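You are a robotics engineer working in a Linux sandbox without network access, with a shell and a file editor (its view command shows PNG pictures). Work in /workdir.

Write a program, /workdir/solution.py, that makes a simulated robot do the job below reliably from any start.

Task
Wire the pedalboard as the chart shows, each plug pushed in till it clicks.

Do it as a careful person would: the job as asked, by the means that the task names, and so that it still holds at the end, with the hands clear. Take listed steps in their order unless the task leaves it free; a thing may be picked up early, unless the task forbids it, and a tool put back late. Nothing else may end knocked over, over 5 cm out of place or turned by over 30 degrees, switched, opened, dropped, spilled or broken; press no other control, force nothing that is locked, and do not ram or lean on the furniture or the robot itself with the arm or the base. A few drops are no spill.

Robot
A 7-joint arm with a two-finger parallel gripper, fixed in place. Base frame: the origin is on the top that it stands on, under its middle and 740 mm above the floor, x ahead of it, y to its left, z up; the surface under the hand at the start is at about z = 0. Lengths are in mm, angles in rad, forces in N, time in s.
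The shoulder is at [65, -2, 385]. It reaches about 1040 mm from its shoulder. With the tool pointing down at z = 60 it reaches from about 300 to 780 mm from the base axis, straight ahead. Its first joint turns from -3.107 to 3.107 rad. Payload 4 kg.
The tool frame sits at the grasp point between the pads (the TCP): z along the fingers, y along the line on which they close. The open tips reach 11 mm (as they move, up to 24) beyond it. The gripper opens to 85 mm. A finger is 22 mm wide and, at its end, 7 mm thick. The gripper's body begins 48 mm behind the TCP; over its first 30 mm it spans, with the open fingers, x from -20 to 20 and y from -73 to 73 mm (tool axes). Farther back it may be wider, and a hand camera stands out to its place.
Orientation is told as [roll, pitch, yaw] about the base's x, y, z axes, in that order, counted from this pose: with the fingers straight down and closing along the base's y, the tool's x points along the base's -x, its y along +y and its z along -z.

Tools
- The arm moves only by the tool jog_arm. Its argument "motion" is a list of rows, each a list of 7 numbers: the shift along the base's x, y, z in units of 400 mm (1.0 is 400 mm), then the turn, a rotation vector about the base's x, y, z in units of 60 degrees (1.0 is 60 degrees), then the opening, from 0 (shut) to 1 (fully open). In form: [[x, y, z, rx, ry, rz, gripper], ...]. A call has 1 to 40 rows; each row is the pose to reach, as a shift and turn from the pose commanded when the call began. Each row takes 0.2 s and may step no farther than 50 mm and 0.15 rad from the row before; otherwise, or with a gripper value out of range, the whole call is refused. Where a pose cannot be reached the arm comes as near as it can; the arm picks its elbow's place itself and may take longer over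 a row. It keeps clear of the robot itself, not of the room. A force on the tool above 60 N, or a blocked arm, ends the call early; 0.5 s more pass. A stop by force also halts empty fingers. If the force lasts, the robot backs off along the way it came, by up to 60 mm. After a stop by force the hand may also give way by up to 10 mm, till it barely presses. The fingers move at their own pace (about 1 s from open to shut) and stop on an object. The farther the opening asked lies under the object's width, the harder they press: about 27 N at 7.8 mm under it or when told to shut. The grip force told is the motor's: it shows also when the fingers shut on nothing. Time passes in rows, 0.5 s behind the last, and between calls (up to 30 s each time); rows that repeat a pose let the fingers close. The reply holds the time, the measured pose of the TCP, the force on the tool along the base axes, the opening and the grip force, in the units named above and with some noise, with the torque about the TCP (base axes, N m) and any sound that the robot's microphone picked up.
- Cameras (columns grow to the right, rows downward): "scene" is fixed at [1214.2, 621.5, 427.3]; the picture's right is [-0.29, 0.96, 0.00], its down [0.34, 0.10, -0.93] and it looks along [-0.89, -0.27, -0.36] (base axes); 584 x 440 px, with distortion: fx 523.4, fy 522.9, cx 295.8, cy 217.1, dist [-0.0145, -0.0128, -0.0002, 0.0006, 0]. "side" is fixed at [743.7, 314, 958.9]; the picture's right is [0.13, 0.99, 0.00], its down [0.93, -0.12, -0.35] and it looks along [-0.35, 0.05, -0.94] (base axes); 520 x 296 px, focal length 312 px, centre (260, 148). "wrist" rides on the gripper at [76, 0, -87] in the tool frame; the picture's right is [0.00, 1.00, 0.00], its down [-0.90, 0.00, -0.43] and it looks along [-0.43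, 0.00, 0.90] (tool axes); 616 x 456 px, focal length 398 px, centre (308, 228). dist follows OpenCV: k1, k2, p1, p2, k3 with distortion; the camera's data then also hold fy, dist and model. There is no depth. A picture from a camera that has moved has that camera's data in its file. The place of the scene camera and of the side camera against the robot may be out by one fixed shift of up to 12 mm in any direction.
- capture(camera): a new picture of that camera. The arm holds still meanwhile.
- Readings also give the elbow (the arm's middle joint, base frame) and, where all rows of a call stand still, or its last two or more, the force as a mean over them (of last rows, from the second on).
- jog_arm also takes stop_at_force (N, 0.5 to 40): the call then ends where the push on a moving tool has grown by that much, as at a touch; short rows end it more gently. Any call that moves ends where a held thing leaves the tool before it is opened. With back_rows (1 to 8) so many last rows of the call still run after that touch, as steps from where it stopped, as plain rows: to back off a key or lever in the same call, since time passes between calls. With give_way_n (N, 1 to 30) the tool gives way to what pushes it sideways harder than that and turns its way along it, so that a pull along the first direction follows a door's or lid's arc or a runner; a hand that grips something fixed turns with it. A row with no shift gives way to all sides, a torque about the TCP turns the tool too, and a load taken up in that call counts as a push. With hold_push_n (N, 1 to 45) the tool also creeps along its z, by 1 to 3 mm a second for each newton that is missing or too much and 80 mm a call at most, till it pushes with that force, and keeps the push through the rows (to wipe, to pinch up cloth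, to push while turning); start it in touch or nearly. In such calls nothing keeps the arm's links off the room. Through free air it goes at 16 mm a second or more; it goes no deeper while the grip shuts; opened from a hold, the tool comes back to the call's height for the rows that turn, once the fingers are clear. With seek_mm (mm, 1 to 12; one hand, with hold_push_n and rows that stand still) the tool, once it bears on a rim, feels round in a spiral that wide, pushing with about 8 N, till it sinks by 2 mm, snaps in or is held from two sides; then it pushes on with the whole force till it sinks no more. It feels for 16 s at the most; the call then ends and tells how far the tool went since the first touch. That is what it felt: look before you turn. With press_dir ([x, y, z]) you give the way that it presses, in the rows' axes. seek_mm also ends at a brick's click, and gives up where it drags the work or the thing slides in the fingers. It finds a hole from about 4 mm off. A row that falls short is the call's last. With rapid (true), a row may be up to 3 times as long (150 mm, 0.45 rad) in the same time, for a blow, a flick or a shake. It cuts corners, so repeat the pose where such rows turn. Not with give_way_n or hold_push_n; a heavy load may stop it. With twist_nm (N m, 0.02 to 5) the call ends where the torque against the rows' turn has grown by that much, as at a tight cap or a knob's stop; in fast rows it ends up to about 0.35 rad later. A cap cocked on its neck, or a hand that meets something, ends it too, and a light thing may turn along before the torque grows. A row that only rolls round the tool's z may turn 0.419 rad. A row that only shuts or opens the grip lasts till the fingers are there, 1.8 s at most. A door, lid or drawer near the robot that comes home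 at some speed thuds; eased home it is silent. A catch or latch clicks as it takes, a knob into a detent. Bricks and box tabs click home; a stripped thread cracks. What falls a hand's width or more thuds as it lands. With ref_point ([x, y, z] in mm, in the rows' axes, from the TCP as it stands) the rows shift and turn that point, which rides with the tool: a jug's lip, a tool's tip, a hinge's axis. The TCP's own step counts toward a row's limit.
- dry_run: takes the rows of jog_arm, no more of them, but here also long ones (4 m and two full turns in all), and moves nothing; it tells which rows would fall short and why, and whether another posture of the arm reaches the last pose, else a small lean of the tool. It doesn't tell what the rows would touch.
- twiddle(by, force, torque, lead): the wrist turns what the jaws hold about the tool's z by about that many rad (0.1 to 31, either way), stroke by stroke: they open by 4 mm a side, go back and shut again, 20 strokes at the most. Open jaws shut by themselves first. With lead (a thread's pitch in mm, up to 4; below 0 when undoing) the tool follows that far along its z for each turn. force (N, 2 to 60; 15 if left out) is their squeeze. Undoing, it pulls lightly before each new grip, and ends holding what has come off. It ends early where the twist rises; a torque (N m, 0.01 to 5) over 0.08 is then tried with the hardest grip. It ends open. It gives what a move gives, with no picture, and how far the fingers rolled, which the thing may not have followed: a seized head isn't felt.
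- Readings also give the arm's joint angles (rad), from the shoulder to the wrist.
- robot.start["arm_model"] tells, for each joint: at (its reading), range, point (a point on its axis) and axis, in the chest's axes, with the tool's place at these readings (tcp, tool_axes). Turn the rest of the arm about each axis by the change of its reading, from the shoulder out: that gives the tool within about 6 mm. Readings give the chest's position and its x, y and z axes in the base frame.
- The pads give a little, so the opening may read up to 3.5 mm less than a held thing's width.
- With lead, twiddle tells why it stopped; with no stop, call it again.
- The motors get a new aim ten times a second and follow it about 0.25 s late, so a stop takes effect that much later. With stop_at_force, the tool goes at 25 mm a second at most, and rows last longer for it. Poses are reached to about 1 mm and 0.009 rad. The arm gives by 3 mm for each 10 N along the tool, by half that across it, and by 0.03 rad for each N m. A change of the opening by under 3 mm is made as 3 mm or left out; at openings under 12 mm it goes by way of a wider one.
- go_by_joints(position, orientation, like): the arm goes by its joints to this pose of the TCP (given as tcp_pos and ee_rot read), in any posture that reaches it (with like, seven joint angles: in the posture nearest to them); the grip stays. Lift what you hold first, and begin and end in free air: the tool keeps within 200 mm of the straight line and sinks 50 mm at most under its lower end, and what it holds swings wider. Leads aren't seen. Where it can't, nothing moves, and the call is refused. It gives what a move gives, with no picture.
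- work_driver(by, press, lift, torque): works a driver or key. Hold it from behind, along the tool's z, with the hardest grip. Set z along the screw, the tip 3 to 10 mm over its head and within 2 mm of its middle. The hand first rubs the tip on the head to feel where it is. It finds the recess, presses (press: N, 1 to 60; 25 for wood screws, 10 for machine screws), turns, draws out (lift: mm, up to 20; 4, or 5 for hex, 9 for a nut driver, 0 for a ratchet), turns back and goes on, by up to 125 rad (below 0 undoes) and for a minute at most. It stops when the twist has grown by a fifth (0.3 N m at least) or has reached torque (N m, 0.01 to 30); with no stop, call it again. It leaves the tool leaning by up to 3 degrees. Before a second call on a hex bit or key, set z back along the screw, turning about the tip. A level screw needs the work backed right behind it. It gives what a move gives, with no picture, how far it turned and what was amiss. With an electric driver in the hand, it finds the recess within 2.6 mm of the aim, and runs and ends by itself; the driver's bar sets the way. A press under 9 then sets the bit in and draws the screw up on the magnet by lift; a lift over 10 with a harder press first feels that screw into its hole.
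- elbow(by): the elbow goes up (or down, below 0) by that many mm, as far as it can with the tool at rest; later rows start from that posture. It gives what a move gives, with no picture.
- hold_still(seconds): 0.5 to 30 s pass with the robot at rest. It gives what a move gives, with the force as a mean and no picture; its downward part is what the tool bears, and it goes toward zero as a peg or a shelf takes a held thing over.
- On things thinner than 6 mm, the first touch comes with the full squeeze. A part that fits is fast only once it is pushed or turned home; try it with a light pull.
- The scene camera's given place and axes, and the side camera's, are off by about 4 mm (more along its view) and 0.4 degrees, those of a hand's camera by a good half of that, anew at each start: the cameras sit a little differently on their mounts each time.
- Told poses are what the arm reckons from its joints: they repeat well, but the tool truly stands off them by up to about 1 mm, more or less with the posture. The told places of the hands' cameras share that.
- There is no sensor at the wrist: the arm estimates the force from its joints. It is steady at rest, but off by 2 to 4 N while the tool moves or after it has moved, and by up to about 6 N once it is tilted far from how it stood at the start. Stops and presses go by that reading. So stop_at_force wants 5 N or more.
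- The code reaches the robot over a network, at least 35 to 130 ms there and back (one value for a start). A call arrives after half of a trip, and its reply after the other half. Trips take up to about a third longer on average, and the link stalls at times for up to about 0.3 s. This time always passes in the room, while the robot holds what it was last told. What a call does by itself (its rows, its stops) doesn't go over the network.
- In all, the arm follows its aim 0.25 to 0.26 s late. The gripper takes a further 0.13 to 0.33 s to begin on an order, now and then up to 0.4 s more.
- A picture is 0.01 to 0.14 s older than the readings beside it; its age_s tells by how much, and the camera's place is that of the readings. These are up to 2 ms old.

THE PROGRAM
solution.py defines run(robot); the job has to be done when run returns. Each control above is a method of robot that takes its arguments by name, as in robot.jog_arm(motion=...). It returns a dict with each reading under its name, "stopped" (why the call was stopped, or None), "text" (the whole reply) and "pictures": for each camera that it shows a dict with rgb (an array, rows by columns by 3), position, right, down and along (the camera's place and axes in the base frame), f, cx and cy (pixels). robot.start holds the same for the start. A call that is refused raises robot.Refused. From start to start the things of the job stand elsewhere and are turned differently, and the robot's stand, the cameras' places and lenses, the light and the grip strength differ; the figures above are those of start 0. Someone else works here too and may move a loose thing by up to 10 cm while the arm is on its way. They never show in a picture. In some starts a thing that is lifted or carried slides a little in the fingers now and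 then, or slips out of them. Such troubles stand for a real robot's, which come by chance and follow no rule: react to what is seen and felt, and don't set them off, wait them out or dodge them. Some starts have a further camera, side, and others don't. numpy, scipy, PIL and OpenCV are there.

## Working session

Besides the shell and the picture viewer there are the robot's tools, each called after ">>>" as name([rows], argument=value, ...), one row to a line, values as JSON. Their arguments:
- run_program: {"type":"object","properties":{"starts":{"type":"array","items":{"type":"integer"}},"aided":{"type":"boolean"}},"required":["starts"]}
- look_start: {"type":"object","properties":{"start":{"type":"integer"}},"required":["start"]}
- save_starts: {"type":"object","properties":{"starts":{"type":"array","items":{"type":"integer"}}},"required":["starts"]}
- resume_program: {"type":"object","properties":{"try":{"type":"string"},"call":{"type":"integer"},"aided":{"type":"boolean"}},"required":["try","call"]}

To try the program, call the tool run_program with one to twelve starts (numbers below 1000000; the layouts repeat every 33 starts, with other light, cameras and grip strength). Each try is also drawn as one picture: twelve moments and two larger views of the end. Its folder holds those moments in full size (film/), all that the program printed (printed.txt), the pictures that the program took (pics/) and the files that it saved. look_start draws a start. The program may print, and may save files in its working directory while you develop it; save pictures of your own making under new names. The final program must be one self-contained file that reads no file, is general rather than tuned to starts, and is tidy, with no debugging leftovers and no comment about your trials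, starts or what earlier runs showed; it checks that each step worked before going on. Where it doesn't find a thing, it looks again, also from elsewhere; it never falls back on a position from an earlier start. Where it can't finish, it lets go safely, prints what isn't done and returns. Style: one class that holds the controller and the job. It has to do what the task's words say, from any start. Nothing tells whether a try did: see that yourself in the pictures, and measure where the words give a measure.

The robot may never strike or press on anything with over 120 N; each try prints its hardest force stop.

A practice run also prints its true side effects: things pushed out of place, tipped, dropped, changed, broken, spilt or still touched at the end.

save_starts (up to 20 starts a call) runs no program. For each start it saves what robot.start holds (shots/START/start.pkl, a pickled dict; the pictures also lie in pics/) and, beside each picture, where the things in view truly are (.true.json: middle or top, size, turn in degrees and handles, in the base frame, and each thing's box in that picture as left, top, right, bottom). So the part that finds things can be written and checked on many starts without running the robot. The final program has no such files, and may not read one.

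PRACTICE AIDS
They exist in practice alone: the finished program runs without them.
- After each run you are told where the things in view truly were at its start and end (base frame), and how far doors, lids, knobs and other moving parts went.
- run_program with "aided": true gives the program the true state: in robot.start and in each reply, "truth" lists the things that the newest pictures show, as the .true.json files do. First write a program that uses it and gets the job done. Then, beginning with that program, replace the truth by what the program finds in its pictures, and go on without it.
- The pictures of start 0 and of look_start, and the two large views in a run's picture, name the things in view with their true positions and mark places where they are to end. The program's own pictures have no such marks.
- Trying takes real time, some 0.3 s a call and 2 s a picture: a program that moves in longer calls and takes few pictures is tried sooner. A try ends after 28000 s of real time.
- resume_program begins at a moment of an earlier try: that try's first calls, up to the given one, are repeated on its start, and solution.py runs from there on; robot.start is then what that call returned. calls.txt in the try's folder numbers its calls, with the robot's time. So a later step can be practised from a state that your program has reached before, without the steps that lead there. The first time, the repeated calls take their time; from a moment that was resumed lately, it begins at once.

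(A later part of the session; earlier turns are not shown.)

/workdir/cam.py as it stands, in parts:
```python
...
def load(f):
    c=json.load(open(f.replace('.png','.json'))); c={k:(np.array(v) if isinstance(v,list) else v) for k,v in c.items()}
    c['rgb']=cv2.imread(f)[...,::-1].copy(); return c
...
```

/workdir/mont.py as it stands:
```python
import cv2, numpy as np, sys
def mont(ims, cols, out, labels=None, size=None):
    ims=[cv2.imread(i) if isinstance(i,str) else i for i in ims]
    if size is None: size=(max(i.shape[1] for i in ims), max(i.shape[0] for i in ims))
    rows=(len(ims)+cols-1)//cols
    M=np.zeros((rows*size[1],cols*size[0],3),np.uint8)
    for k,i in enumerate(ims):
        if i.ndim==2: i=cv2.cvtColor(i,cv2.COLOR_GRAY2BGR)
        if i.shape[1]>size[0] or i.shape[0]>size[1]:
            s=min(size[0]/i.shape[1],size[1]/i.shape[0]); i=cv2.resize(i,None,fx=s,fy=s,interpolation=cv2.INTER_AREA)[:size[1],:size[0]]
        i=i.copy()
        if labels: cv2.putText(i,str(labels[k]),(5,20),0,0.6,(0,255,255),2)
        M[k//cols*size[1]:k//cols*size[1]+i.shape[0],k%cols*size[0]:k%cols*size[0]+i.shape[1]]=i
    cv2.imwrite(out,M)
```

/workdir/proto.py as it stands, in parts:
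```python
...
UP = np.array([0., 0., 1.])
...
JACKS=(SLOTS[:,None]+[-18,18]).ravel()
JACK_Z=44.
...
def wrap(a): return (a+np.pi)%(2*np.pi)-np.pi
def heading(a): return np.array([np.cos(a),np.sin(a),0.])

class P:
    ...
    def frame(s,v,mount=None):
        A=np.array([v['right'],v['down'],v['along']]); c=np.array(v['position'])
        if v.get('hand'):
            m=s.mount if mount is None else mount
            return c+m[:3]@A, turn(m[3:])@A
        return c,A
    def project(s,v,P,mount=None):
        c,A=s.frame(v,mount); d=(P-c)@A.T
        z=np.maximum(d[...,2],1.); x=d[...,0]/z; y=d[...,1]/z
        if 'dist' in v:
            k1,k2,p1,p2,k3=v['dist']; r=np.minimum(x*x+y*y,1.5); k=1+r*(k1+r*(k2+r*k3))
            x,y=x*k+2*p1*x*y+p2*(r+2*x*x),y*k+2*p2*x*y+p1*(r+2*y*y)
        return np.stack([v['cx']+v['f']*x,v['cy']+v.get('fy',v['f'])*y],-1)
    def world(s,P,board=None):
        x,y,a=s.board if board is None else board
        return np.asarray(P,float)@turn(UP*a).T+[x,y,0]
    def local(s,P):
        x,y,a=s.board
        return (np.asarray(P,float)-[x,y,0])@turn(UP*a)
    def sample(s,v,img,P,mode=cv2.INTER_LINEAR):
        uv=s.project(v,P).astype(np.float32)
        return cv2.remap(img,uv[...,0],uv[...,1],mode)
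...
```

```bash
cd /workdir && cat > solution.py <<'E'
import numpy as np
def run(robot):
    r=robot.start
    c=robot.capture(camera='scene'); T=c['truth']
    b=[x for x in T if x['name']=='pedalboard'][0]; a=np.radians(b['yaw']); n=np.array([-np.sin(a),np.cos(a),0]); u=np.array([np.cos(a),np.sin(a),0]); Z=np.array([0,0,1.])
    r=robot.hold_still(seconds=.5); p0=np.array(r['tcp_pos'])
    def show(t,r):
        p=np.array(r['tcp_pos'])-p0; F=np.array(r['contact_force'])
        print(t,r['time_s'],'n %.1f u %.1f z %.1f'%(p@n,p@u,p[2]),'Fn %.1f u %.1f z %.1f'%(F@n,F@u,F[2]),np.degrees(r['ee_rot']).round(1),r.get('heard'),r['stopped'],r['text'].split(']]')[-1][:250]); return r
    mv=lambda v,k=1,**o:robot.jog_arm(motion=[[*map(float,v*(i+1)/k/400),0,0,0,0] for i in range(k)],**o)
    def to(v,**o):
        q=np.array(robot.hold_still(seconds=.5)['tcp_pos'])-p0; return mv(v-q,3,**o)
    for du,dz in((1.5,0),(2.3,1),(0,3.5),(-3,-1.5)):
        show('off',to(u*du+Z*dz))
        show('touch',mv(n*18,5,stop_at_force=7))
        show('seek',robot.jog_arm(motion=[[0,0,0,0,0,0,0]]*2,hold_push_n=8,seek_mm=5,press_dir=n.tolist()))
        q=np.array(robot.hold_still(seconds=.5)['tcp_pos'])-p0
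        show('back',mv(-n*(q@n+2),4))
    T=robot.capture(camera='scene')['truth']; print([(x['centre'],x['yaw']) for x in T if x['name']=='pedalboard'])
E
```

```text
(no output)
```

>>> resume_program(try="008_start27", call=34, aided=true)

```text
start 27: the program ran to its end; ended at 87 s after 27 calls; force stops 0; side effects: none; picture: runs/012_start27/film.png
truly, at the start (base frame, mm): red patch lead middle [217.0, -98.0, 3.0]; red patch plug middle [246.0, 39.0, 7.0], turned -22.0 degrees; red patch plug middle [291.0, 21.0, 7.0], turned -22.0 degrees; yellow patch lead middle [375.0, -134.0, 3.0]; yellow patch plug middle [352.0, -1.0, 7.0], turned 0.0 degrees; yellow patch plug middle [400.0, -1.0, 7.0], turned 0.0 degrees; blue patch lead middle [483.0, -114.0, 3.0]; blue patch plug middle [484.0, 22.0, 7.0], turned -10.0 degrees; blue patch plug middle [531.0, 13.0, 7.0], turned -10.0 degrees; white patch lead middle [637.0, -139.0, 3.0]; white patch plug middle [585.0, -12.0, 7.0], turned 12.0 degrees; white patch plug middle [632.0, -2.0, 7.0], turned 12.0 degrees; green patch lead middle [714.0, -103.0, 3.0]; green patch plug middle [704.0, 34.0, 7.0], turned -6.0 degrees; green patch plug middle [752.0, 30.0, 7.0], turned -6.0 degrees; wiring chart middle [500.0, 387.0, 133.0], turned 0.0 degrees
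truly, at the end (base frame, mm): red patch lead middle [304.0, -34.0, 14.0]; red patch plug middle [219.0, 75.0, 7.0], turned 22.0 degrees; red patch plug middle [311.0, 115.0, 44.0], turned -3.0 degrees; yellow patch lead middle [405.0, -54.0, 3.0]; yellow patch plug middle [385.0, 81.0, 7.0], turned -3.0 degrees; yellow patch plug middle [449.0, 75.0, 7.0], turned -8.0 degrees; blue patch lead middle [483.0, -114.0, 3.0]; blue patch plug middle [484.0, 22.0, 7.0], turned -10.0 degrees; blue patch plug middle [531.0, 13.0, 7.0], turned -10.0 degrees; white patch lead middle [637.0, -139.0, 3.0]; white patch plug middle [585.0, -12.0, 7.0], turned 12.0 degrees; white patch plug middle [632.0, -2.0, 7.0], turned 12.0 degrees; green patch lead middle [714.0, -103.0, 3.0]; green patch plug middle [704.0, 34.0, 7.0], turned -6.0 degrees; green patch plug middle [752.0, 30.0, 7.0], turned -6.0 degrees; pedalboard middle [501.0, 189.0, 43.0], turned -3.0 degrees
off 45.3 n 0.7 u 0.8 z -0.4 Fn -1.3 u 1.2 z 0.2 [  0.4 -16.   87.9] None None 
touch 46.8 n 17.7 u 1.5 z -0.8 Fn -3.3 u 1.0 z 0.6 [  0.5 -15.9  87.9] None None 
seek 52.8 n 27.5 u 1.5 z 2.5 Fn -2.5 u 1.0 z -0.5 [  1.6 -13.8  87.5] None stopped in row 2: it sank and bears again, or is held from two sides; the commanded pose is now the measured one 
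stopped in row 2: it sank and bears again, or is held from two sides; the commanded pose is now the measured one
back 55.2 n -2.3 u 1.4 z 2.5 Fn -1.1 u 1.0 z 0.1 [  1.6 -13.9  87.5] None None 
off 57.4 n -0.3 u 2.4 z 1.0 Fn -1.1 u 1.2 z 0.2 [  1.6 -13.9  87.5] None None 
touch 58.9 n 18.2 u 2.3 z 1.1 Fn -1.3 u 1.0 z 1.4 [  1.6 -13.8  87.5] None None 
seek 65.0 n 29.1 u 1.4 z 3.5 Fn -2.8 u 0.9 z 1.0 [  2.2 -10.3  87. ] None stopped in row 2: it sank and bears again, or is held from two sides; the commanded pose is now the measured one 
stopped in row 2: it sank and bears again, or is held from two sides; the commanded pose is now the measured one
back 67.4 n -2.7 u 0.9 z 3.6 Fn -1.2 u 1.7 z 0.2 [  2.3 -10.4  86.9] None None 
off 69.6 n 0.1 u 0.5 z 3.4 Fn -1.2 u 1.3 z 0.8 [  2.2 -10.4  87. ] None None 
touch 71.1 n 18.3 u 0.2 z 3.6 Fn -0.4 u 1.4 z 0.1 [  2.2 -10.4  87. ] None None 
seek 74.1 n 29.8 u 0.8 z 3.5 Fn 0.3 u 1.7 z 0.5 [ 2.1 -9.4 86.9] None stopped in row 2: it sank and bears again, or is held from two sides; the commanded pose is now the measured one 
stopped in row 2: it sank and bears again, or is held from two sides; the commanded pose is now the measured one
back 76.5 n -3.2 u 0.9 z 3.3 Fn -1.2 u 1.9 z -0.5 [ 2.1 -9.3 86.8] None None 
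off 78.7 n 0.1 u -3.6 z -1.3 Fn -1.6 u 0.1 z -0.5 [ 2.1 -9.3 86.8] None None 
touch 80.4 n 11.6 u -3.0 z -1.6 Fn -2.4 u 2.2 z 1.8 [ 2.1 -9.3 86.8] None stopped in row 5: the force on the tool changed by as much as was asked; the commanded pose now lies on the row's line, as far along as the tool got 
stopped in row 5: the force on the tool changed by as much as was asked; the commanded pose now lies on the row's line, as far along as the tool got
seek 84.2 n 17.3 u -0.6 z 1.2 Fn -1.1 u 1.0 z 1.7 [ 2.1 -9.3 86.8] None stopped in row 2: the held thing left the tool; the commanded pose is now the measured one 
stopped in row 2: the held thing left the tool; the commanded pose is now the measured one
back 86.6 n -1.9 u -1.2 z 1.9 Fn -0.8 u 1.0 z 0.9 [ 2.1 -9.4 86.7] None None 
[([501.0, 189.0, 43.0], -3.0)]
```

```bash
cd /workdir && python - <<'E'
import pickle,glob,cv2
from mont import mont
ims=[];lab=[]
for st,ks in ((0,(9,14,19,29)),(20,(14,24,29,39)),(27,(9,24,34,44)),(8,(14,19,24,39))):
    for k in ks:
        f=glob.glob(f'runs/008_start{st}/v{k:03d}_*.pkl')[0]; v=pickle.load(open(f,'rb'))
        ims.append(cv2.resize(v['rgb'][180:430,258:358,::-1],None,fx=2.3,fy=2.3,interpolation=cv2.INTER_CUBIC)); lab.append(f'{st}:{k}')
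mont(ims,8,'v/a.png',lab)
E
```

```text
(no output)
```

View /workdir/v/a.png

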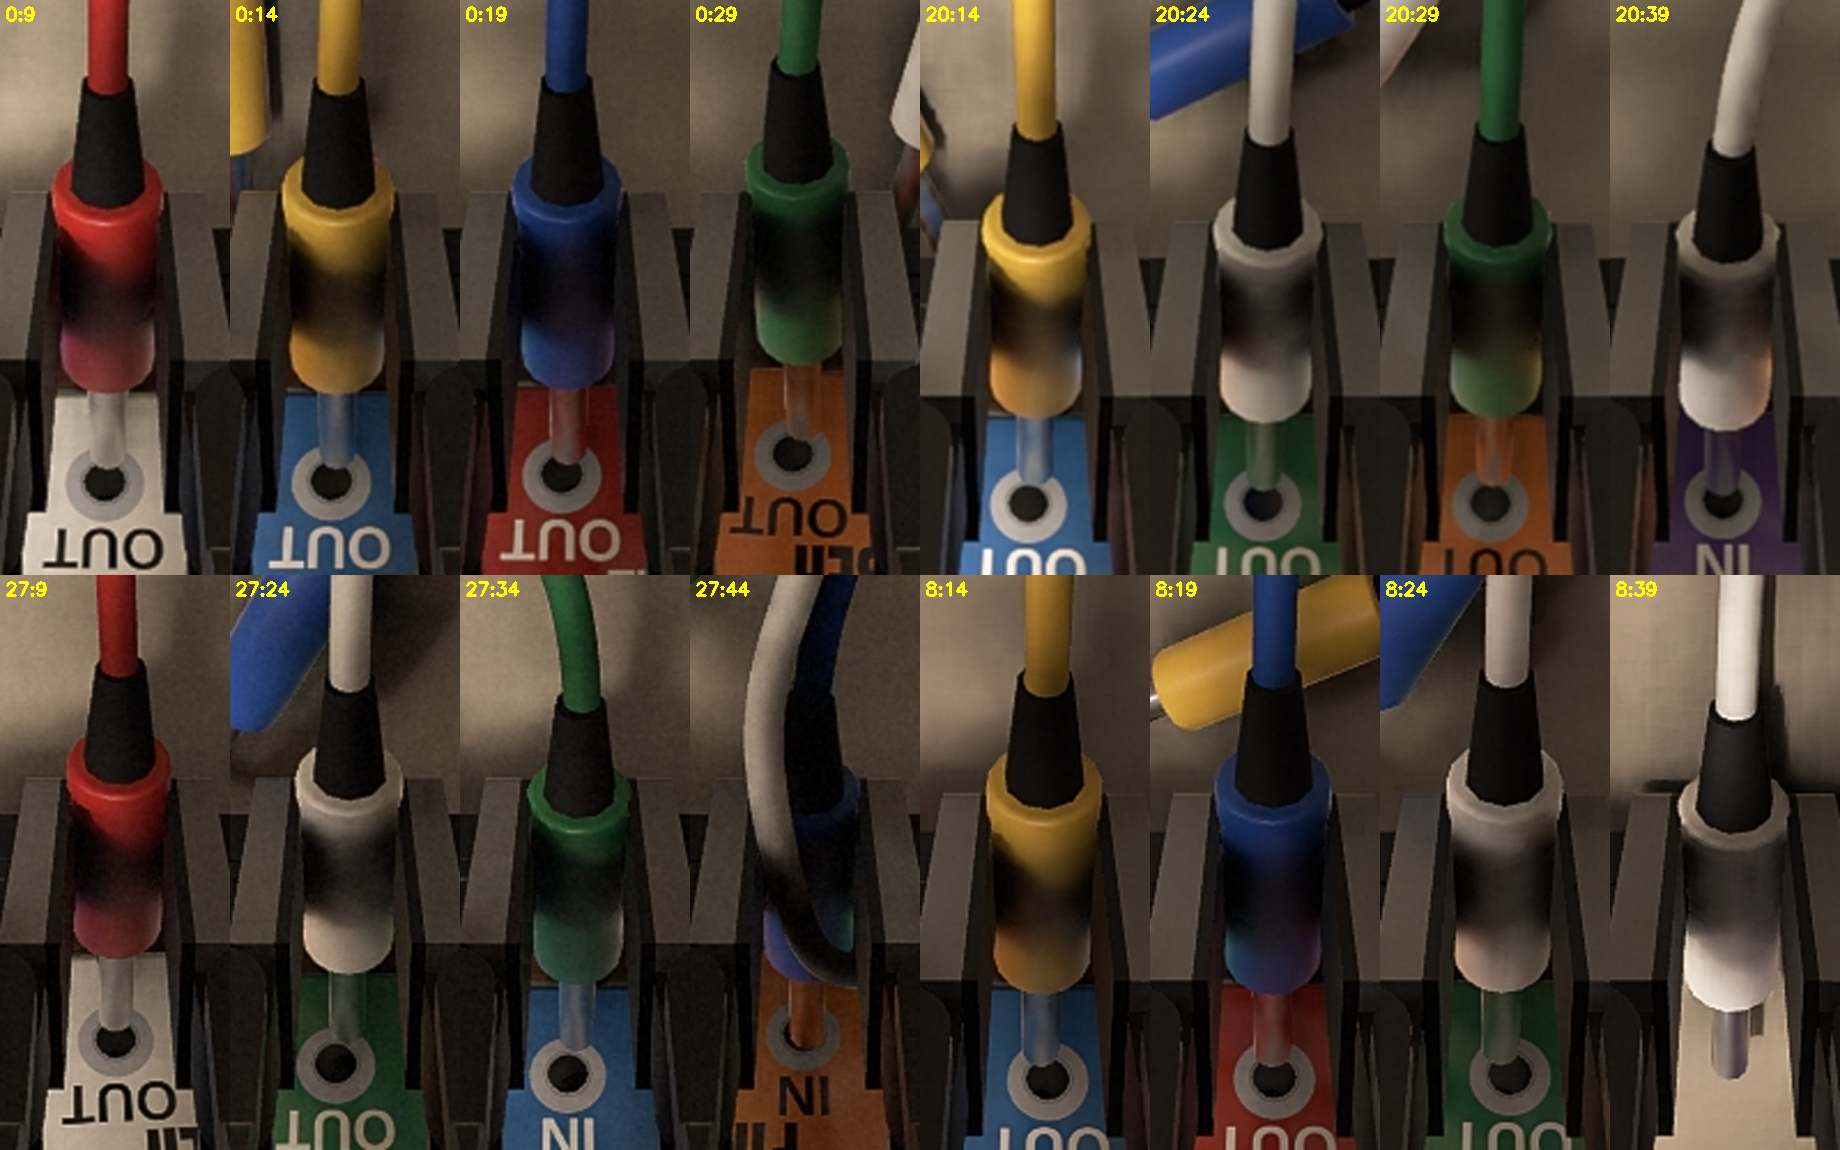

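```bash
cd /workdir && cat > vis.py <<'E'
import cv2, numpy as np, pickle, glob, time
from proto import P, heading, turn, wrap, UP, JACKS, JACK_Z
from scipy.optimize import least_squares
ramp=lambda x,a,b: np.clip((x-a)/(b-a),0,1)
class V(P):
    def __init__(s,v): s.board=v['board']; s.mount=v['mount']
    def plan_view(s,v,z=7.,k=1.5):
        us,ns=np.arange(-420,420,k),np.arange(-360,30,k)
        G=s.world(np.stack(np.broadcast_arrays(us[None],ns[:,None],z),-1))
        uv=s.project(v,G).astype(np.float32)
        seen=(uv[...,0]>0)&(uv[...,0]<v['rgb'].shape[1]-1)&(uv[...,1]>0)&(uv[...,1]<v['limit'])
        return us,ns,uv,seen
    def segment(s,v):
        p,R=v['tool']; v['limit']=int(s.project(v,p+R@[11,0,24.3])[1])-3
        rgb=v['rgb'][:v['limit']]
        small=cv2.resize(rgb,None,fx=.5,fy=.5,interpolation=cv2.INTER_AREA)
        table=cv2.resize(cv2.medianBlur(small,51),rgb.shape[1::-1])
        ratio=np.log((cv2.GaussianBlur(rgb,(0,0),.7)+np.float32(8))/(table+np.float32(8)))
        chroma=np.linalg.norm(ratio-ratio.mean(-1,keepdims=True),axis=-1)
        v['dark']=ramp(-ratio.max(-1),.6,1.1)
        v['body']=np.maximum(ramp(chroma,.18,.4)*(1-v['dark']),ramp(ratio[...,2],.08,.25))
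        v['ratio']=ratio
    def plugs(s,v):
        k=1.5
        us,ns,uv,seen=s.plan_view(v)
        body,dark=(cv2.remap(v[m],uv[...,0],uv[...,1],cv2.INTER_LINEAR)*seen for m in('body','dark'))
        x,y=np.meshgrid(*[np.arange(-30,31)*k]*2)
        yaws=np.radians(np.arange(0,360,6.)); S=[]
        for a in yaws:
            l,t=x*np.cos(a)+y*np.sin(a),abs(y*np.cos(a)-x*np.sin(a))
            def box(l0,l1,t0,t1):
                m=ramp(l,l0-.7,l0+.7)*ramp(-l,-l1-.7,-l1+.7)*ramp(t,t0-.7,t0+.7)*ramp(-t,-t1-.7,-t1+.7); return (m/m.sum()).astype(np.float32)
            boot=box(-34,-21,-1,3.3)
            b=cv2.filter2D(body,-1,box(-18,18,-1,6.5)-.5*box(-18,18,8,12)-.25*box(21,30,3.5,8)-.25*boot)
            d=cv2.filter2D(dark,-1,boot-.5*box(-34,-21,7,11)-.5*box(-18,18,-1,5))
            S.append(np.sqrt(ramp(b,.3,1)*ramp(d,0,1)))
        S=np.array(S); best=S.max(0); out=[]
        for i,j in zip(*np.nonzero((best==cv2.dilate(best,np.ones((15,15))))&(best>.2))):
            out.append((us[j],ns[i],yaws[S[:,i,j].argmax()],best[i,j]))
        return np.array(out).reshape(-1,4)
def tplugs(s,v):
    out=[]
    for x in v['truth']:
        if 'plug' in x['name']:
            d=heading(np.radians(x['yaw']+90)); d*=np.sign(d@heading(s.board[2]+np.pi/2)); c=s.local(np.array(x['centre'])-7*d)
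            out.append((x['name'].split()[0],c,wrap(np.arctan2(d[1],d[0])-s.board[2]),x['tilt']))
    return out
if __name__=='__main__':
    fs=sorted(glob.glob('runs/008_*/v*_over.pkl')+glob.glob('runs/008_*/v*_calib.pkl')); E=[]; t0=time.time()
    for f in fs:
        v=pickle.load(open(f,'rb')); s=V(v); s.segment(v); D=s.plugs(v); T=tplugs(s,v); used=set()
        for nm,c,a,tilt in T:
            ends=s.project(v,s.world([c+heading(a)*l for l in(-36,25)]))
            if c[2]>15 or not((ends>3).all() and (ends<[613,v['limit']]).all()): continue
            d=np.hypot(D[:,0]-c[0],D[:,1]-c[1]) if len(D) else np.array([99])
            if d.min()>8: print(f[9:],'MISS',nm,c.round()); continue
            m=D[d.argmin()]; used.add(d.argmin()); e=(m[:2]-c[:2])
            E.append((e@heading(a)[:2],e@heading(a+np.pi/2)[:2],np.degrees(wrap(m[2]-a)),m[3]))
            if m[3]<.55: print(f[9:],'weak',nm,m.round(2))
        for i,m in enumerate(D):
            if m[3]>.35 and min(np.hypot(*(m[:2]-c[:2])) for _,c,_,_ in T if c[2]<15 or 1)>8 and m[1]<-45 or 0: print(f[9:],'extra',m.round(2))
    E=np.array(E); print(len(E),E.mean(0).round(2),E.std(0).round(2),abs(E).max(0).round(1),(time.time()-t0)/len(fs))
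E
python vis.py | tail -50
```

```text
start0/v011_over.pkl extra [-255.   -106.5     4.92    0.4 ]
start0/v011_over.pkl extra [-202.5   -48.      4.82    0.42]
start0/v016_over.pkl extra [   7.5  -108.      4.5     0.37]
start0/v016_over.pkl extra [-124.5   -48.      4.71    0.39]
start0/v021_over.pkl extra [-46.5  -49.5    4.71   0.45]
start0/v036_over.pkl extra [-49.5  -79.5    5.86   0.39]
start0/v036_over.pkl extra [ 48.   -70.5    4.61   0.4 ]
start0/v046_over.pkl MISS white [-29. -37.  15.]
start0/v046_over.pkl weak white [100.5  -49.5    1.05   0.41]
start20/v002_calib.pkl MISS yellow [ -62. -146.    7.]
start20/v002_calib.pkl extra [  37.5  -181.5     4.92    0.44]
start20/v002_calib.pkl extra [ -27.   -180.      5.45    0.38]
start20/v002_calib.pkl extra [ -66.   -138.      2.3     0.92]
start20/v004_calib.pkl extra [-219.   -129.      2.72    0.37]
start20/v005_calib.pkl extra [  43.5  -156.      1.15    0.36]
start20/v005_calib.pkl extra [-189.   -109.5     4.61    0.41]
start20/v011_over.pkl extra [-246.   -112.5     5.13    0.41]
start20/v021_over.pkl extra [-54.   -96.     4.92   0.63]
start20/v036_over.pkl extra [-51.   -93.     5.03   0.63]
start20/v046_over.pkl MISS yellow [-104.  -18.    8.]
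start20/v046_over.pkl MISS blue [-46. -53.   7.]
start20/v046_over.pkl extra [-37.5  -52.5    0.31   0.38]
start20/v052_over.pkl weak red [-364.5    25.5     4.61    0.46]
start27/v002_calib.pkl extra [ -18.   -157.5     4.61    0.4 ]
start27/v002_calib.pkl extra [ 138.   -117.      1.78    0.64]
start27/v011_over.pkl extra [-199.5   -46.5     4.82    0.38]
start27/v016_over.pkl extra [-124.5   -60.      4.71    0.41]
start27/v021_over.pkl weak yellow [-46.5  -48.     4.71   0.48]
start27/v021_over.pkl extra [ 138.   -109.5     5.03    0.5 ]
start27/v026_over.pkl extra [ 34.5  -48.     4.71   0.49]
start27/v031_over.pkl extra [ 34.5  -46.5    4.71   0.47]
start27/v036_over.pkl weak yellow [-45.   -46.5    4.71   0.49]
start27/v041_over.pkl extra [-123.    -60.      4.82    0.35]
start27/v041_over.pkl extra [156.   -46.5    4.29   0.49]
start8/v002_calib.pkl extra [   0.   -168.      4.71    0.39]
start8/v003_calib.pkl extra [ 243.   -115.5     4.19    0.4 ]
start8/v003_calib.pkl extra [ 223.5  -100.5     1.05    0.5 ]
start8/v003_calib.pkl extra [283.5  -87.     0.31   0.42]
start8/v011_over.pkl extra [-202.5   -46.5     4.92    0.42]
start8/v016_over.pkl extra [-126.    -46.5     4.61    0.43]
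start8/v021_over.pkl weak yellow [-22.5  -67.5    0.52   0.37]
start8/v021_over.pkl extra [-48.   -46.5    4.71   0.43]
start8/v037_over.pkl extra [  45.   -111.      3.87    0.43]
start8/v042_over.pkl weak blue [ 82.5  -70.5    0.73   0.39]
start8/v042_over.pkl extra [-54.   -81.     4.08   0.38]
start8/v042_over.pkl extra [-64.5  -63.     3.35   0.44]
start8/v042_over.pkl extra [-124.5   -57.      5.13    0.39]
start8/v047_over.pkl extra [ 70.5  -46.5    4.08   0.5 ]
start8/v052_over.pkl weak green [-124.5  -117.      5.86    0.48]
111 [ 1.69  0.09 -1.89  0.8 ] [ 2.06  1.62 32.2   0.13] [  7.1   5.2 173.3   0.9] 1.5619511944907052
```

```bash
cd /workdir && cat > t1.py <<'E'
import sys,glob,pickle,cv2,numpy as np
from vis import *
from mont import mont
ims=[]
for a in sys.argv[1:]:
    v=pickle.load(open(glob.glob(f'runs/{a.split(":")[0]}/v{int(a.split(":")[1]):03d}_*.pkl')[0],'rb')); s=V(v); s.segment(v)
    ims+=[v['rgb'][:v['limit'],:,::-1],(np.dstack([v['dark'],v['body'],0*v['dark']])*255).astype(np.uint8)]
mont(ims,2,'v/a.png')
E
python t1.py 008_start20:21 008_start27:21 008_start8:21 008_start20:2 008_start0:36
```

```text
(no output)
```

View /workdir/v/a.png

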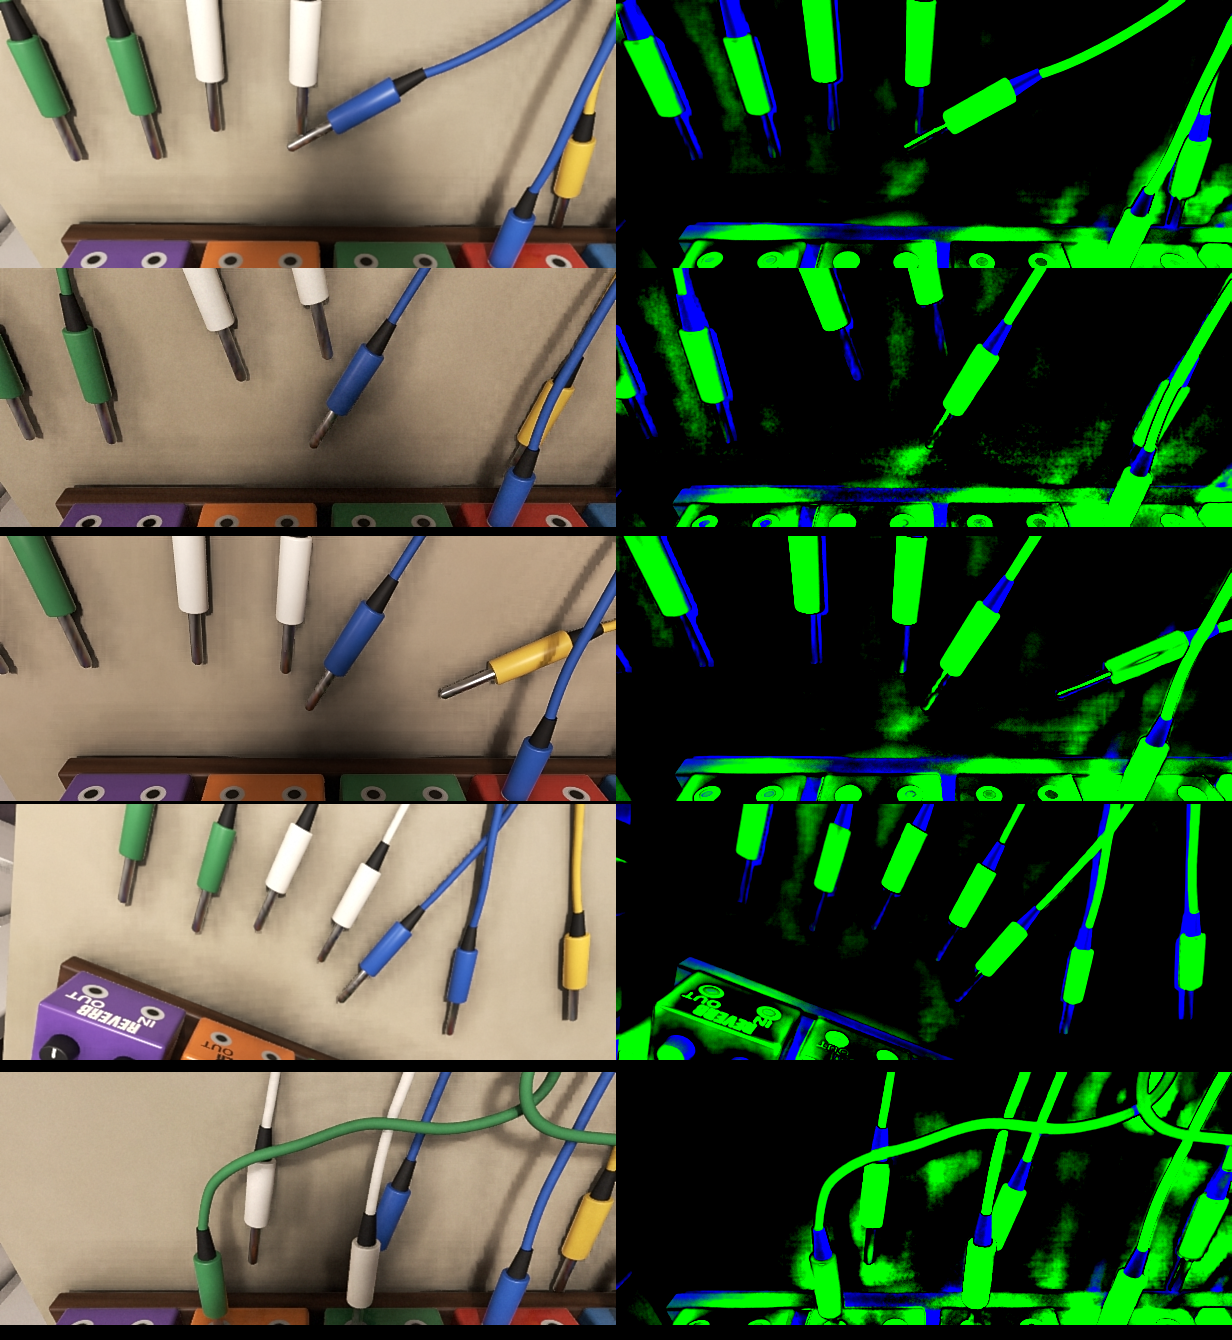

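```bash
cd /workdir && cat > t2.py <<'E'
from vis import *
from mont import mont
ims=[]
for st in (0,8,20,27):
    H=np.zeros((400,440,3),np.float32); pts=[]
    for f in sorted(glob.glob(f'runs/008_start{st}/v*_over.pkl')+glob.glob(f'runs/008_start{st}/v*_pre.pkl'))[:15]:
        v=pickle.load(open(f,'rb')); s=V(v); s.segment(v)
        us,ns,uv,seen=s.plan_view(v); seen&=(ns[:,None]<-10)&(abs(us[None])<260)
        L=np.log(cv2.GaussianBlur(v['rgb'].astype(np.float32),(0,0),1)+8)
        R=cv2.remap(L,uv[...,0],uv[...,1],cv2.INTER_LINEAR)[seen]; T=np.median(R,0); T=np.median(R-R.mean(1,keepdims=True),0)+np.percentile(R.mean(1),70)
        def xy(q): return np.clip(((q[:,2]-q[:,0])*500+200).astype(int),0,439),np.clip((100-q.mean(1)*130).astype(int),0,399)
        x,y=xy(R-T); np.add.at(H[...,1],(y,x),1)
        for nm,c,a,tilt in tplugs(s,v):
            for ch,ls in ((2,range(-14,15,2)),(0,range(-32,-22,2))):
                if ch==2 and nm!='white': continue
                Q=s.world([c+heading(a)*l+heading(a+1.57)*t+[0,0,3*(ch==2)] for l in ls for t in((-3,0,3) if ch==2 else(0,))]); p=s.project(v,Q).astype(int)
                p=p[(p>0).all(1)&(p<[615,v['limit']]).all(1)]; x,y=xy(L[p[:,1],p[:,0]]-T); np.add.at(H[...,ch],(y,x),30)
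    I=(np.log1p(H)*45).clip(0,255).astype(np.uint8); I[100]=90; I[:,200::50]=90; I[230]=90; ims.append(I)
mont(ims,4,'v/a.png',[0,8,20,27])
E
python t2.py
```

```text
(no output)
```

View /workdir/v/a.png

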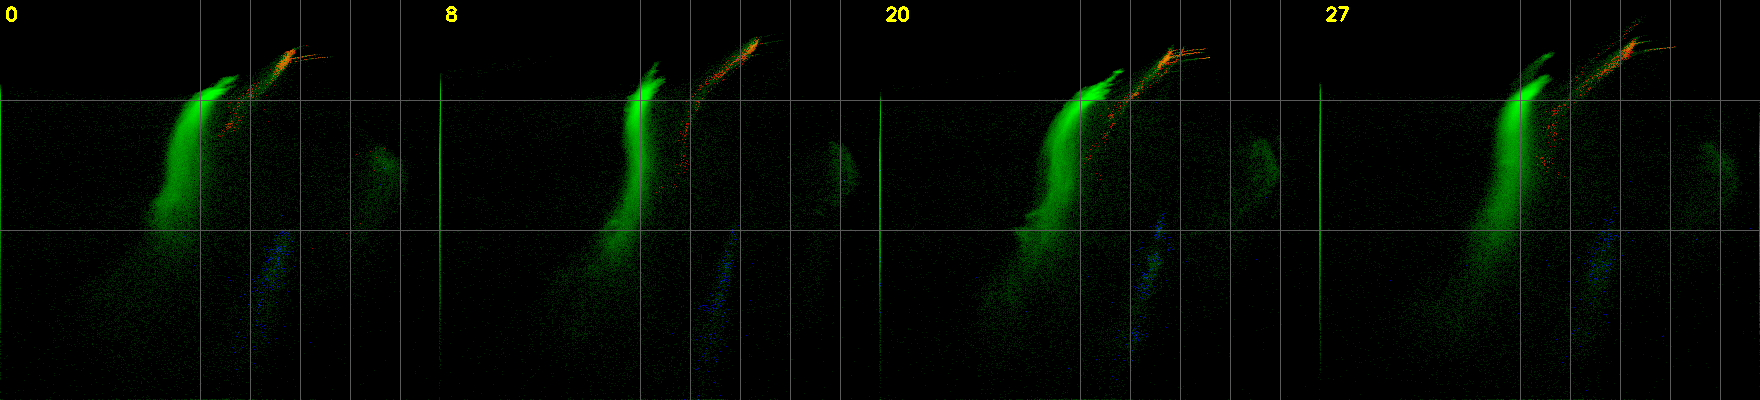

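```bash
cd /workdir && cat > vis.py <<'E'
import cv2, numpy as np, pickle, glob, time, itertools
from proto import P, heading, turn, wrap, UP, JACKS, JACK_Z
from scipy.optimize import least_squares
ramp=lambda x,a,b: np.clip((x-a)/(b-a),0,1)
unit=lambda v: v/np.linalg.norm(v,axis=-1,keepdims=True)
LEADS={'red':(-25,16),'yellow':(30,65),'green':(80,175),'blue':(190,255)}
def grid(*a): return np.stack(np.meshgrid(*a,indexing='ij'),-1).reshape(-1,len(a)).astype(float)
def radius(s): return np.where(s>19,3.2,np.where(s>-19,7,np.where(s>-35,4.8+(s+19)*.094,2.5)))
GROUPS=[(grid([-17.5,-12,-6,0,6,12,17.5],[-5.5,0,5.5]),0,.5),
        (np.r_[grid([-15,-5,5,15],[-8.5,8.5]),grid([24],[-5,0,5]),grid([-25],[-6.5,6.5]),grid([-21],[0])],0,-.35),
        (grid([-21,-25,-29,-33],[-2,0,2]),1,.35),
        (grid([-38,-42],[0]),0,.15)]
class V(P):
    def __init__(s,v): s.board=v['board']; s.mount=v['mount']
    def segment(s,v):
        p,R=v['tool']; v['limit']=int(s.project(v,p+R@[11,0,24.3])[1])-3
        rgb=cv2.GaussianBlur(v['rgb'].astype(np.float32),(0,0),.7); log=np.log(rgb+8)
        uv=s.project(v,s.world(grid(np.arange(-270,270,5),np.arange(-300,-15,5),[0]))).astype(int)
        uv=uv[((uv>=0)&(uv<[rgb.shape[1],v['limit']])).all(1)]
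        table=log[uv[:,1],uv[:,0]]; level=table.mean(1,keepdims=True)
        ratio=log-np.median(table-level,0)-np.percentile(level,70)
        chroma=np.linalg.norm(ratio-ratio.mean(-1,keepdims=True),axis=-1); light=ratio.max(-1)
        cool=ratio[...,2]-ratio[...,0]
        around=cv2.medianBlur((cool*250+128).clip(0,255).astype(np.uint8),91)
        cool=cool-np.clip((around-128.)/250,0,.08).astype(np.float32)
        hue=cv2.cvtColor(rgb/255,cv2.COLOR_RGB2HSV)[...,0]
        vivid=ramp(chroma,.22,.4)
        m={k:vivid*((hue-a)%360<b-a) for k,(a,b) in LEADS.items()}
        m['white']=(1-vivid)*ramp(cool,.04,.09)*ramp(light,-.6,-.3)
        m['black']=(1-vivid)*ramp(-light,.55,.9)*ramp(cool,-.05,.05)
        v['masks']={k:x.astype(np.float32) for k,x in m.items()}
    def surface(s,v,centre,axis,st):
        w=s.frame(v)[0]-centre; e=unit(np.cross(axis,w)); w=np.cross(e,axis)
        l,t=st.T; h=np.sqrt(np.maximum(radius(l)**2-t**2,0))
        return centre[...,None,:]+l[:,None]*axis[...,None,:]+t[:,None]*e[...,None,:]+h[:,None]*w[...,None,:]
    def likeness(s,v,colour,centre,axis):
        sc=0
        for st,k,w in GROUPS:
            sc=sc+w*s.sample(v,v['masks'][(colour,'black')[k]],s.surface(v,centre,axis,st)).mean(-1)
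        return sc
    def plugs(s,v):
        G=grid(np.arange(-420,420,4),np.arange(-360,10,4),[7]); uv=s.project(v,s.world(G))
        G=G[((uv>0)&(uv<[v['rgb'].shape[1],v['limit']])).all(1)]; out=[]
        for colour in (*LEADS,'white'):
            def score(q):
                a=q[:,2]+s.board[2]
                return s.likeness(v,colour,s.world(np.c_[q[:,:2],7+0*a]),np.c_[np.cos(a),np.sin(a),0*a])
            fill=s.sample(v,v['masks'][colour],s.world(G[:,None]+grid([-4,0,4],[-4,0,4],[0]))).mean(1)
            C=G[fill>.55][:800,:2]
            if not len(C): continue
            yaws=np.radians(np.arange(0,360,12)); q=np.c_[np.repeat(C,len(yaws),0),np.tile(yaws,len(C))]
            sc=score(q); q=q[np.argsort(-sc)[:60]]
            for k in (2.5,1.5,1,.6,.4):
                c=q[:,None]+k*grid(*[[0,-1,1]]*3)*[1,1,.035]; sc=score(c.reshape(-1,3)).reshape(len(q),-1)
                q=c[np.arange(len(q)),sc.argmax(1)]; sc=sc.max(1)
            keep=[]
            for i in np.argsort(-sc):
                if sc[i]>.3 and all(np.hypot(*(q[i,:2]-q[j,:2]))>13 for j in keep): keep.append(i)
            out+=[(colour,q[i],sc[i]) for i in keep]
        return out
def tplugs(s,v):
    out=[]
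    for x in v['truth']:
        if 'plug' in x['name']:
            d=heading(np.radians(x['yaw']+90)); d*=np.sign(d@heading(s.board[2]+np.pi/2)); c=s.local(np.array(x['centre'])-7*d)
            out.append((x['name'].split()[0],c,wrap(np.arctan2(d[1],d[0])-s.board[2]),x['tilt']))
    return out
if __name__=='__main__':
    fs=sorted(glob.glob('runs/008_*/v*_over.pkl')+glob.glob('runs/008_*/v*_calib.pkl')+glob.glob('runs/008_*/v*_pre.pkl')); E=[]; t0=time.time()
    for f in fs:
        v=pickle.load(open(f,'rb')); s=V(v); s.segment(v); D=s.plugs(v); T=tplugs(s,v)
        for nm,c,a,tilt in T:
            ends=s.project(v,s.world([c+heading(a)*l for l in(-43,25)]))
            if c[2]>10 or not((ends>3).all() and (ends<[613,v['limit']]).all()): continue
            M=[m for m in D if m[0]==nm and np.hypot(*(m[1][:2]-c[:2]))<8]
            if not M: print(f[14:],'MISS',nm,c.round()); continue
            _,m,sc=M[0]; e=(m[:2]-c[:2])
            E.append((e@heading(a)[:2],e@heading(a+np.pi/2)[:2],np.degrees(wrap(m[2]-a)),sc))
            if sc<.7 or abs(E[-1][2])>6: print(f[14:],'weak',nm,m.round(2),sc.round(2),np.round(E[-1],1))
        for nm,m,sc in D:
            if sc>.6 and min(np.hypot(*(m[:2]-c[:2])) for _,c,_,_ in T)>8:
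                cam=s.local(s.frame(v)[0]); p=cam+(np.r_[m[:2],7]-cam)*(cam[2]-44)/(cam[2]-7)
                if not any(c[2]>30 and np.hypot(*(p-c)[:2])<15 for _,c,_,_ in T): print(f[14:],'extra',nm,m.round(2),sc.round(2))
    E=np.array(E); print(len(E),np.median(E,0).round(2),E.std(0).round(2),abs(E).max(0).round(1),(time.time()-t0)/len(fs))
E
python vis.py | tail -50
sed -i "s/ims+=.*/m=v['masks']; I=sum(m[k][...,None]*np.array(c) for k,c in dict(red=(0,0,255),yellow=(0,255,255),green=(0,255,0),blue=(255,0,0),white=(255,255,255),black=(255,0,255)).items()); ims+=[v['rgb'][:v['limit'],:,::-1],I.clip(0,255).astype(np.uint8)[:v['limit']]]/" t1.py; python t1.py 008_start20:21 008_start27:21 008_start8:42 008_start20:36 008_start0:36
```

```text
0/v004_calib.pkl extra yellow [-150.7 -138.9    4.7] 0.65
0/v007_pre.pkl extra yellow [-108.4  -145.      4.44] 0.64
0/v011_over.pkl extra red [-253.5  -108.      5.03] 0.67
0/v011_over.pkl extra red [-207.1   -46.4     4.61] 0.63
0/v012_pre.pkl extra blue [ -55.4  -156.      4.38] 0.63
0/v016_over.pkl extra yellow [-120.    -44.8     4.93] 0.63
0/v017_pre.pkl extra yellow [ -75.6  -100.9     4.68] 0.62
0/v021_over.pkl extra blue [-40.9  -47.1    4.97] 0.64
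0/v022_pre.pkl weak white [ 53.   -95.     1.48] 0.6 [-5.6  0.6 -3.2  0.6]
0/v022_pre.pkl extra yellow [ -70.5  -102.      4.87] 0.63
0/v022_pre.pkl extra white [  48.9  -143.4     4.61] 0.63
0/v036_over.pkl extra blue [-49.5  -45.6    4.66] 0.63
0/v036_over.pkl extra white [ 50.4  -70.     4.65] 0.63
0/v037_pre.pkl weak white [114.5 -69.4   1.4] 0.69 [-1.3  1.3 -0.1  0.7]
0/v041_over.pkl extra yellow [-115.1   -35.      4.72] 0.66
0/v041_over.pkl extra blue [-17.   -29.4    4.62] 0.63
0/v042_pre.pkl extra blue [-18.1  -16.     4.87] 0.63
0/v046_over.pkl MISS yellow [-65. -29.   7.]
0/v046_over.pkl MISS white [100. -50.   7.]
0/v046_over.pkl extra red [-190.5   -37.3     4.77] 0.64
0/v046_over.pkl extra white [-25.5  -25.     1.68] 0.76
0/v047_pre.pkl MISS yellow [-65. -29.   7.]
0/v047_pre.pkl extra red [-202.5   -28.5     5.01] 0.68
0/v047_pre.pkl extra blue [ 3.5  -5.9   4.71] 0.65
0/v047_pre.pkl extra white [-28.   -23.8    1.72] 0.7
0/v047_pre.pkl extra white [-18.5 -77.5   4.9] 0.65
0/v051_over.pkl extra yellow [-54.4  -28.     4.83] 0.63
0/v051_over.pkl extra green [-96.   -31.     4.86] 0.64
20/v002_calib.pkl extra yellow [ -27.5 -180.4    5.5] 0.64
20/v002_calib.pkl extra blue [  22.6  -147.4     5.09] 0.64
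20/v003_calib.pkl extra green [ 180.   -149.6     4.51] 0.61
20/v005_calib.pkl extra blue [  24.1  -147.3     5.12] 0.62
20/v011_over.pkl extra red [-246.1  -114.      5.13] 0.67
20/v011_over.pkl extra red [-205.4   -42.      4.73] 0.63
20/v012_pre.pkl extra yellow [ -27.5  -183.      5.36] 0.65
20/v016_over.pkl extra yellow [-129.    -42.      4.66] 0.63
20/v017_pre.pkl extra blue [  24.8  -130.9     3.89] 0.64
20/v021_over.pkl extra blue [-55.1  -43.4    4.46] 0.67
20/v022_pre.pkl extra blue [  16.1  -108.4     3.61] 0.64
20/v031_over.pkl extra white [ 30.9  -41.     4.66] 0.64
20/v032_pre.pkl extra green [123.   -17.     4.63] 0.62
20/v036_over.pkl extra blue [-53.   -43.4    4.48] 0.66
20/v037_pre.pkl extra white [ 122.4 -124.4    3.9] 0.64
20/v042_pre.pkl extra blue [-16.   -34.5    4.72] 0.7
20/v046_over.pkl weak blue [-41.4  -58.1    0.07] 0.5 [  3.   -6.1 -14.    0.5]
20/v046_over.pkl extra green [ 70.5  -12.2    4.37] 0.7
20/v047_pre.pkl extra yellow [-156.    -60.9     3.91] 0.67
20/v052_over.pkl MISS red [-367.   28.    7.]
20/v052_over.pkl extra yellow [-100.5    -9.      5.42] 0.61
numpy/_core/fromnumeric.py:3860: RuntimeWarning: Mean of empty slice.
  return _methods._mean(a, axis=axis, dtype=dtype,
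numpy/_core/_methods.py:136: RuntimeWarning: invalid value encountered in divide
  ret = um.true_divide(
Traceback (most recent call last):
  File "/workdir/vis.py", line 71, in <module>
    v=pickle.load(open(f,'rb')); s=V(v); s.segment(v); D=s.plugs(v); T=tplugs(s,v)
                                         ~~~~~~~~~^^^
  File "/workdir/vis.py", line 21, in segment
    ratio=log-np.median(table-level,0)-np.percentile(level,70)
                                       ~~~~~~~~~~~~~^^^^^^^^^^
IndexError: index -1 is out of bounds for axis 0 with size 0
```

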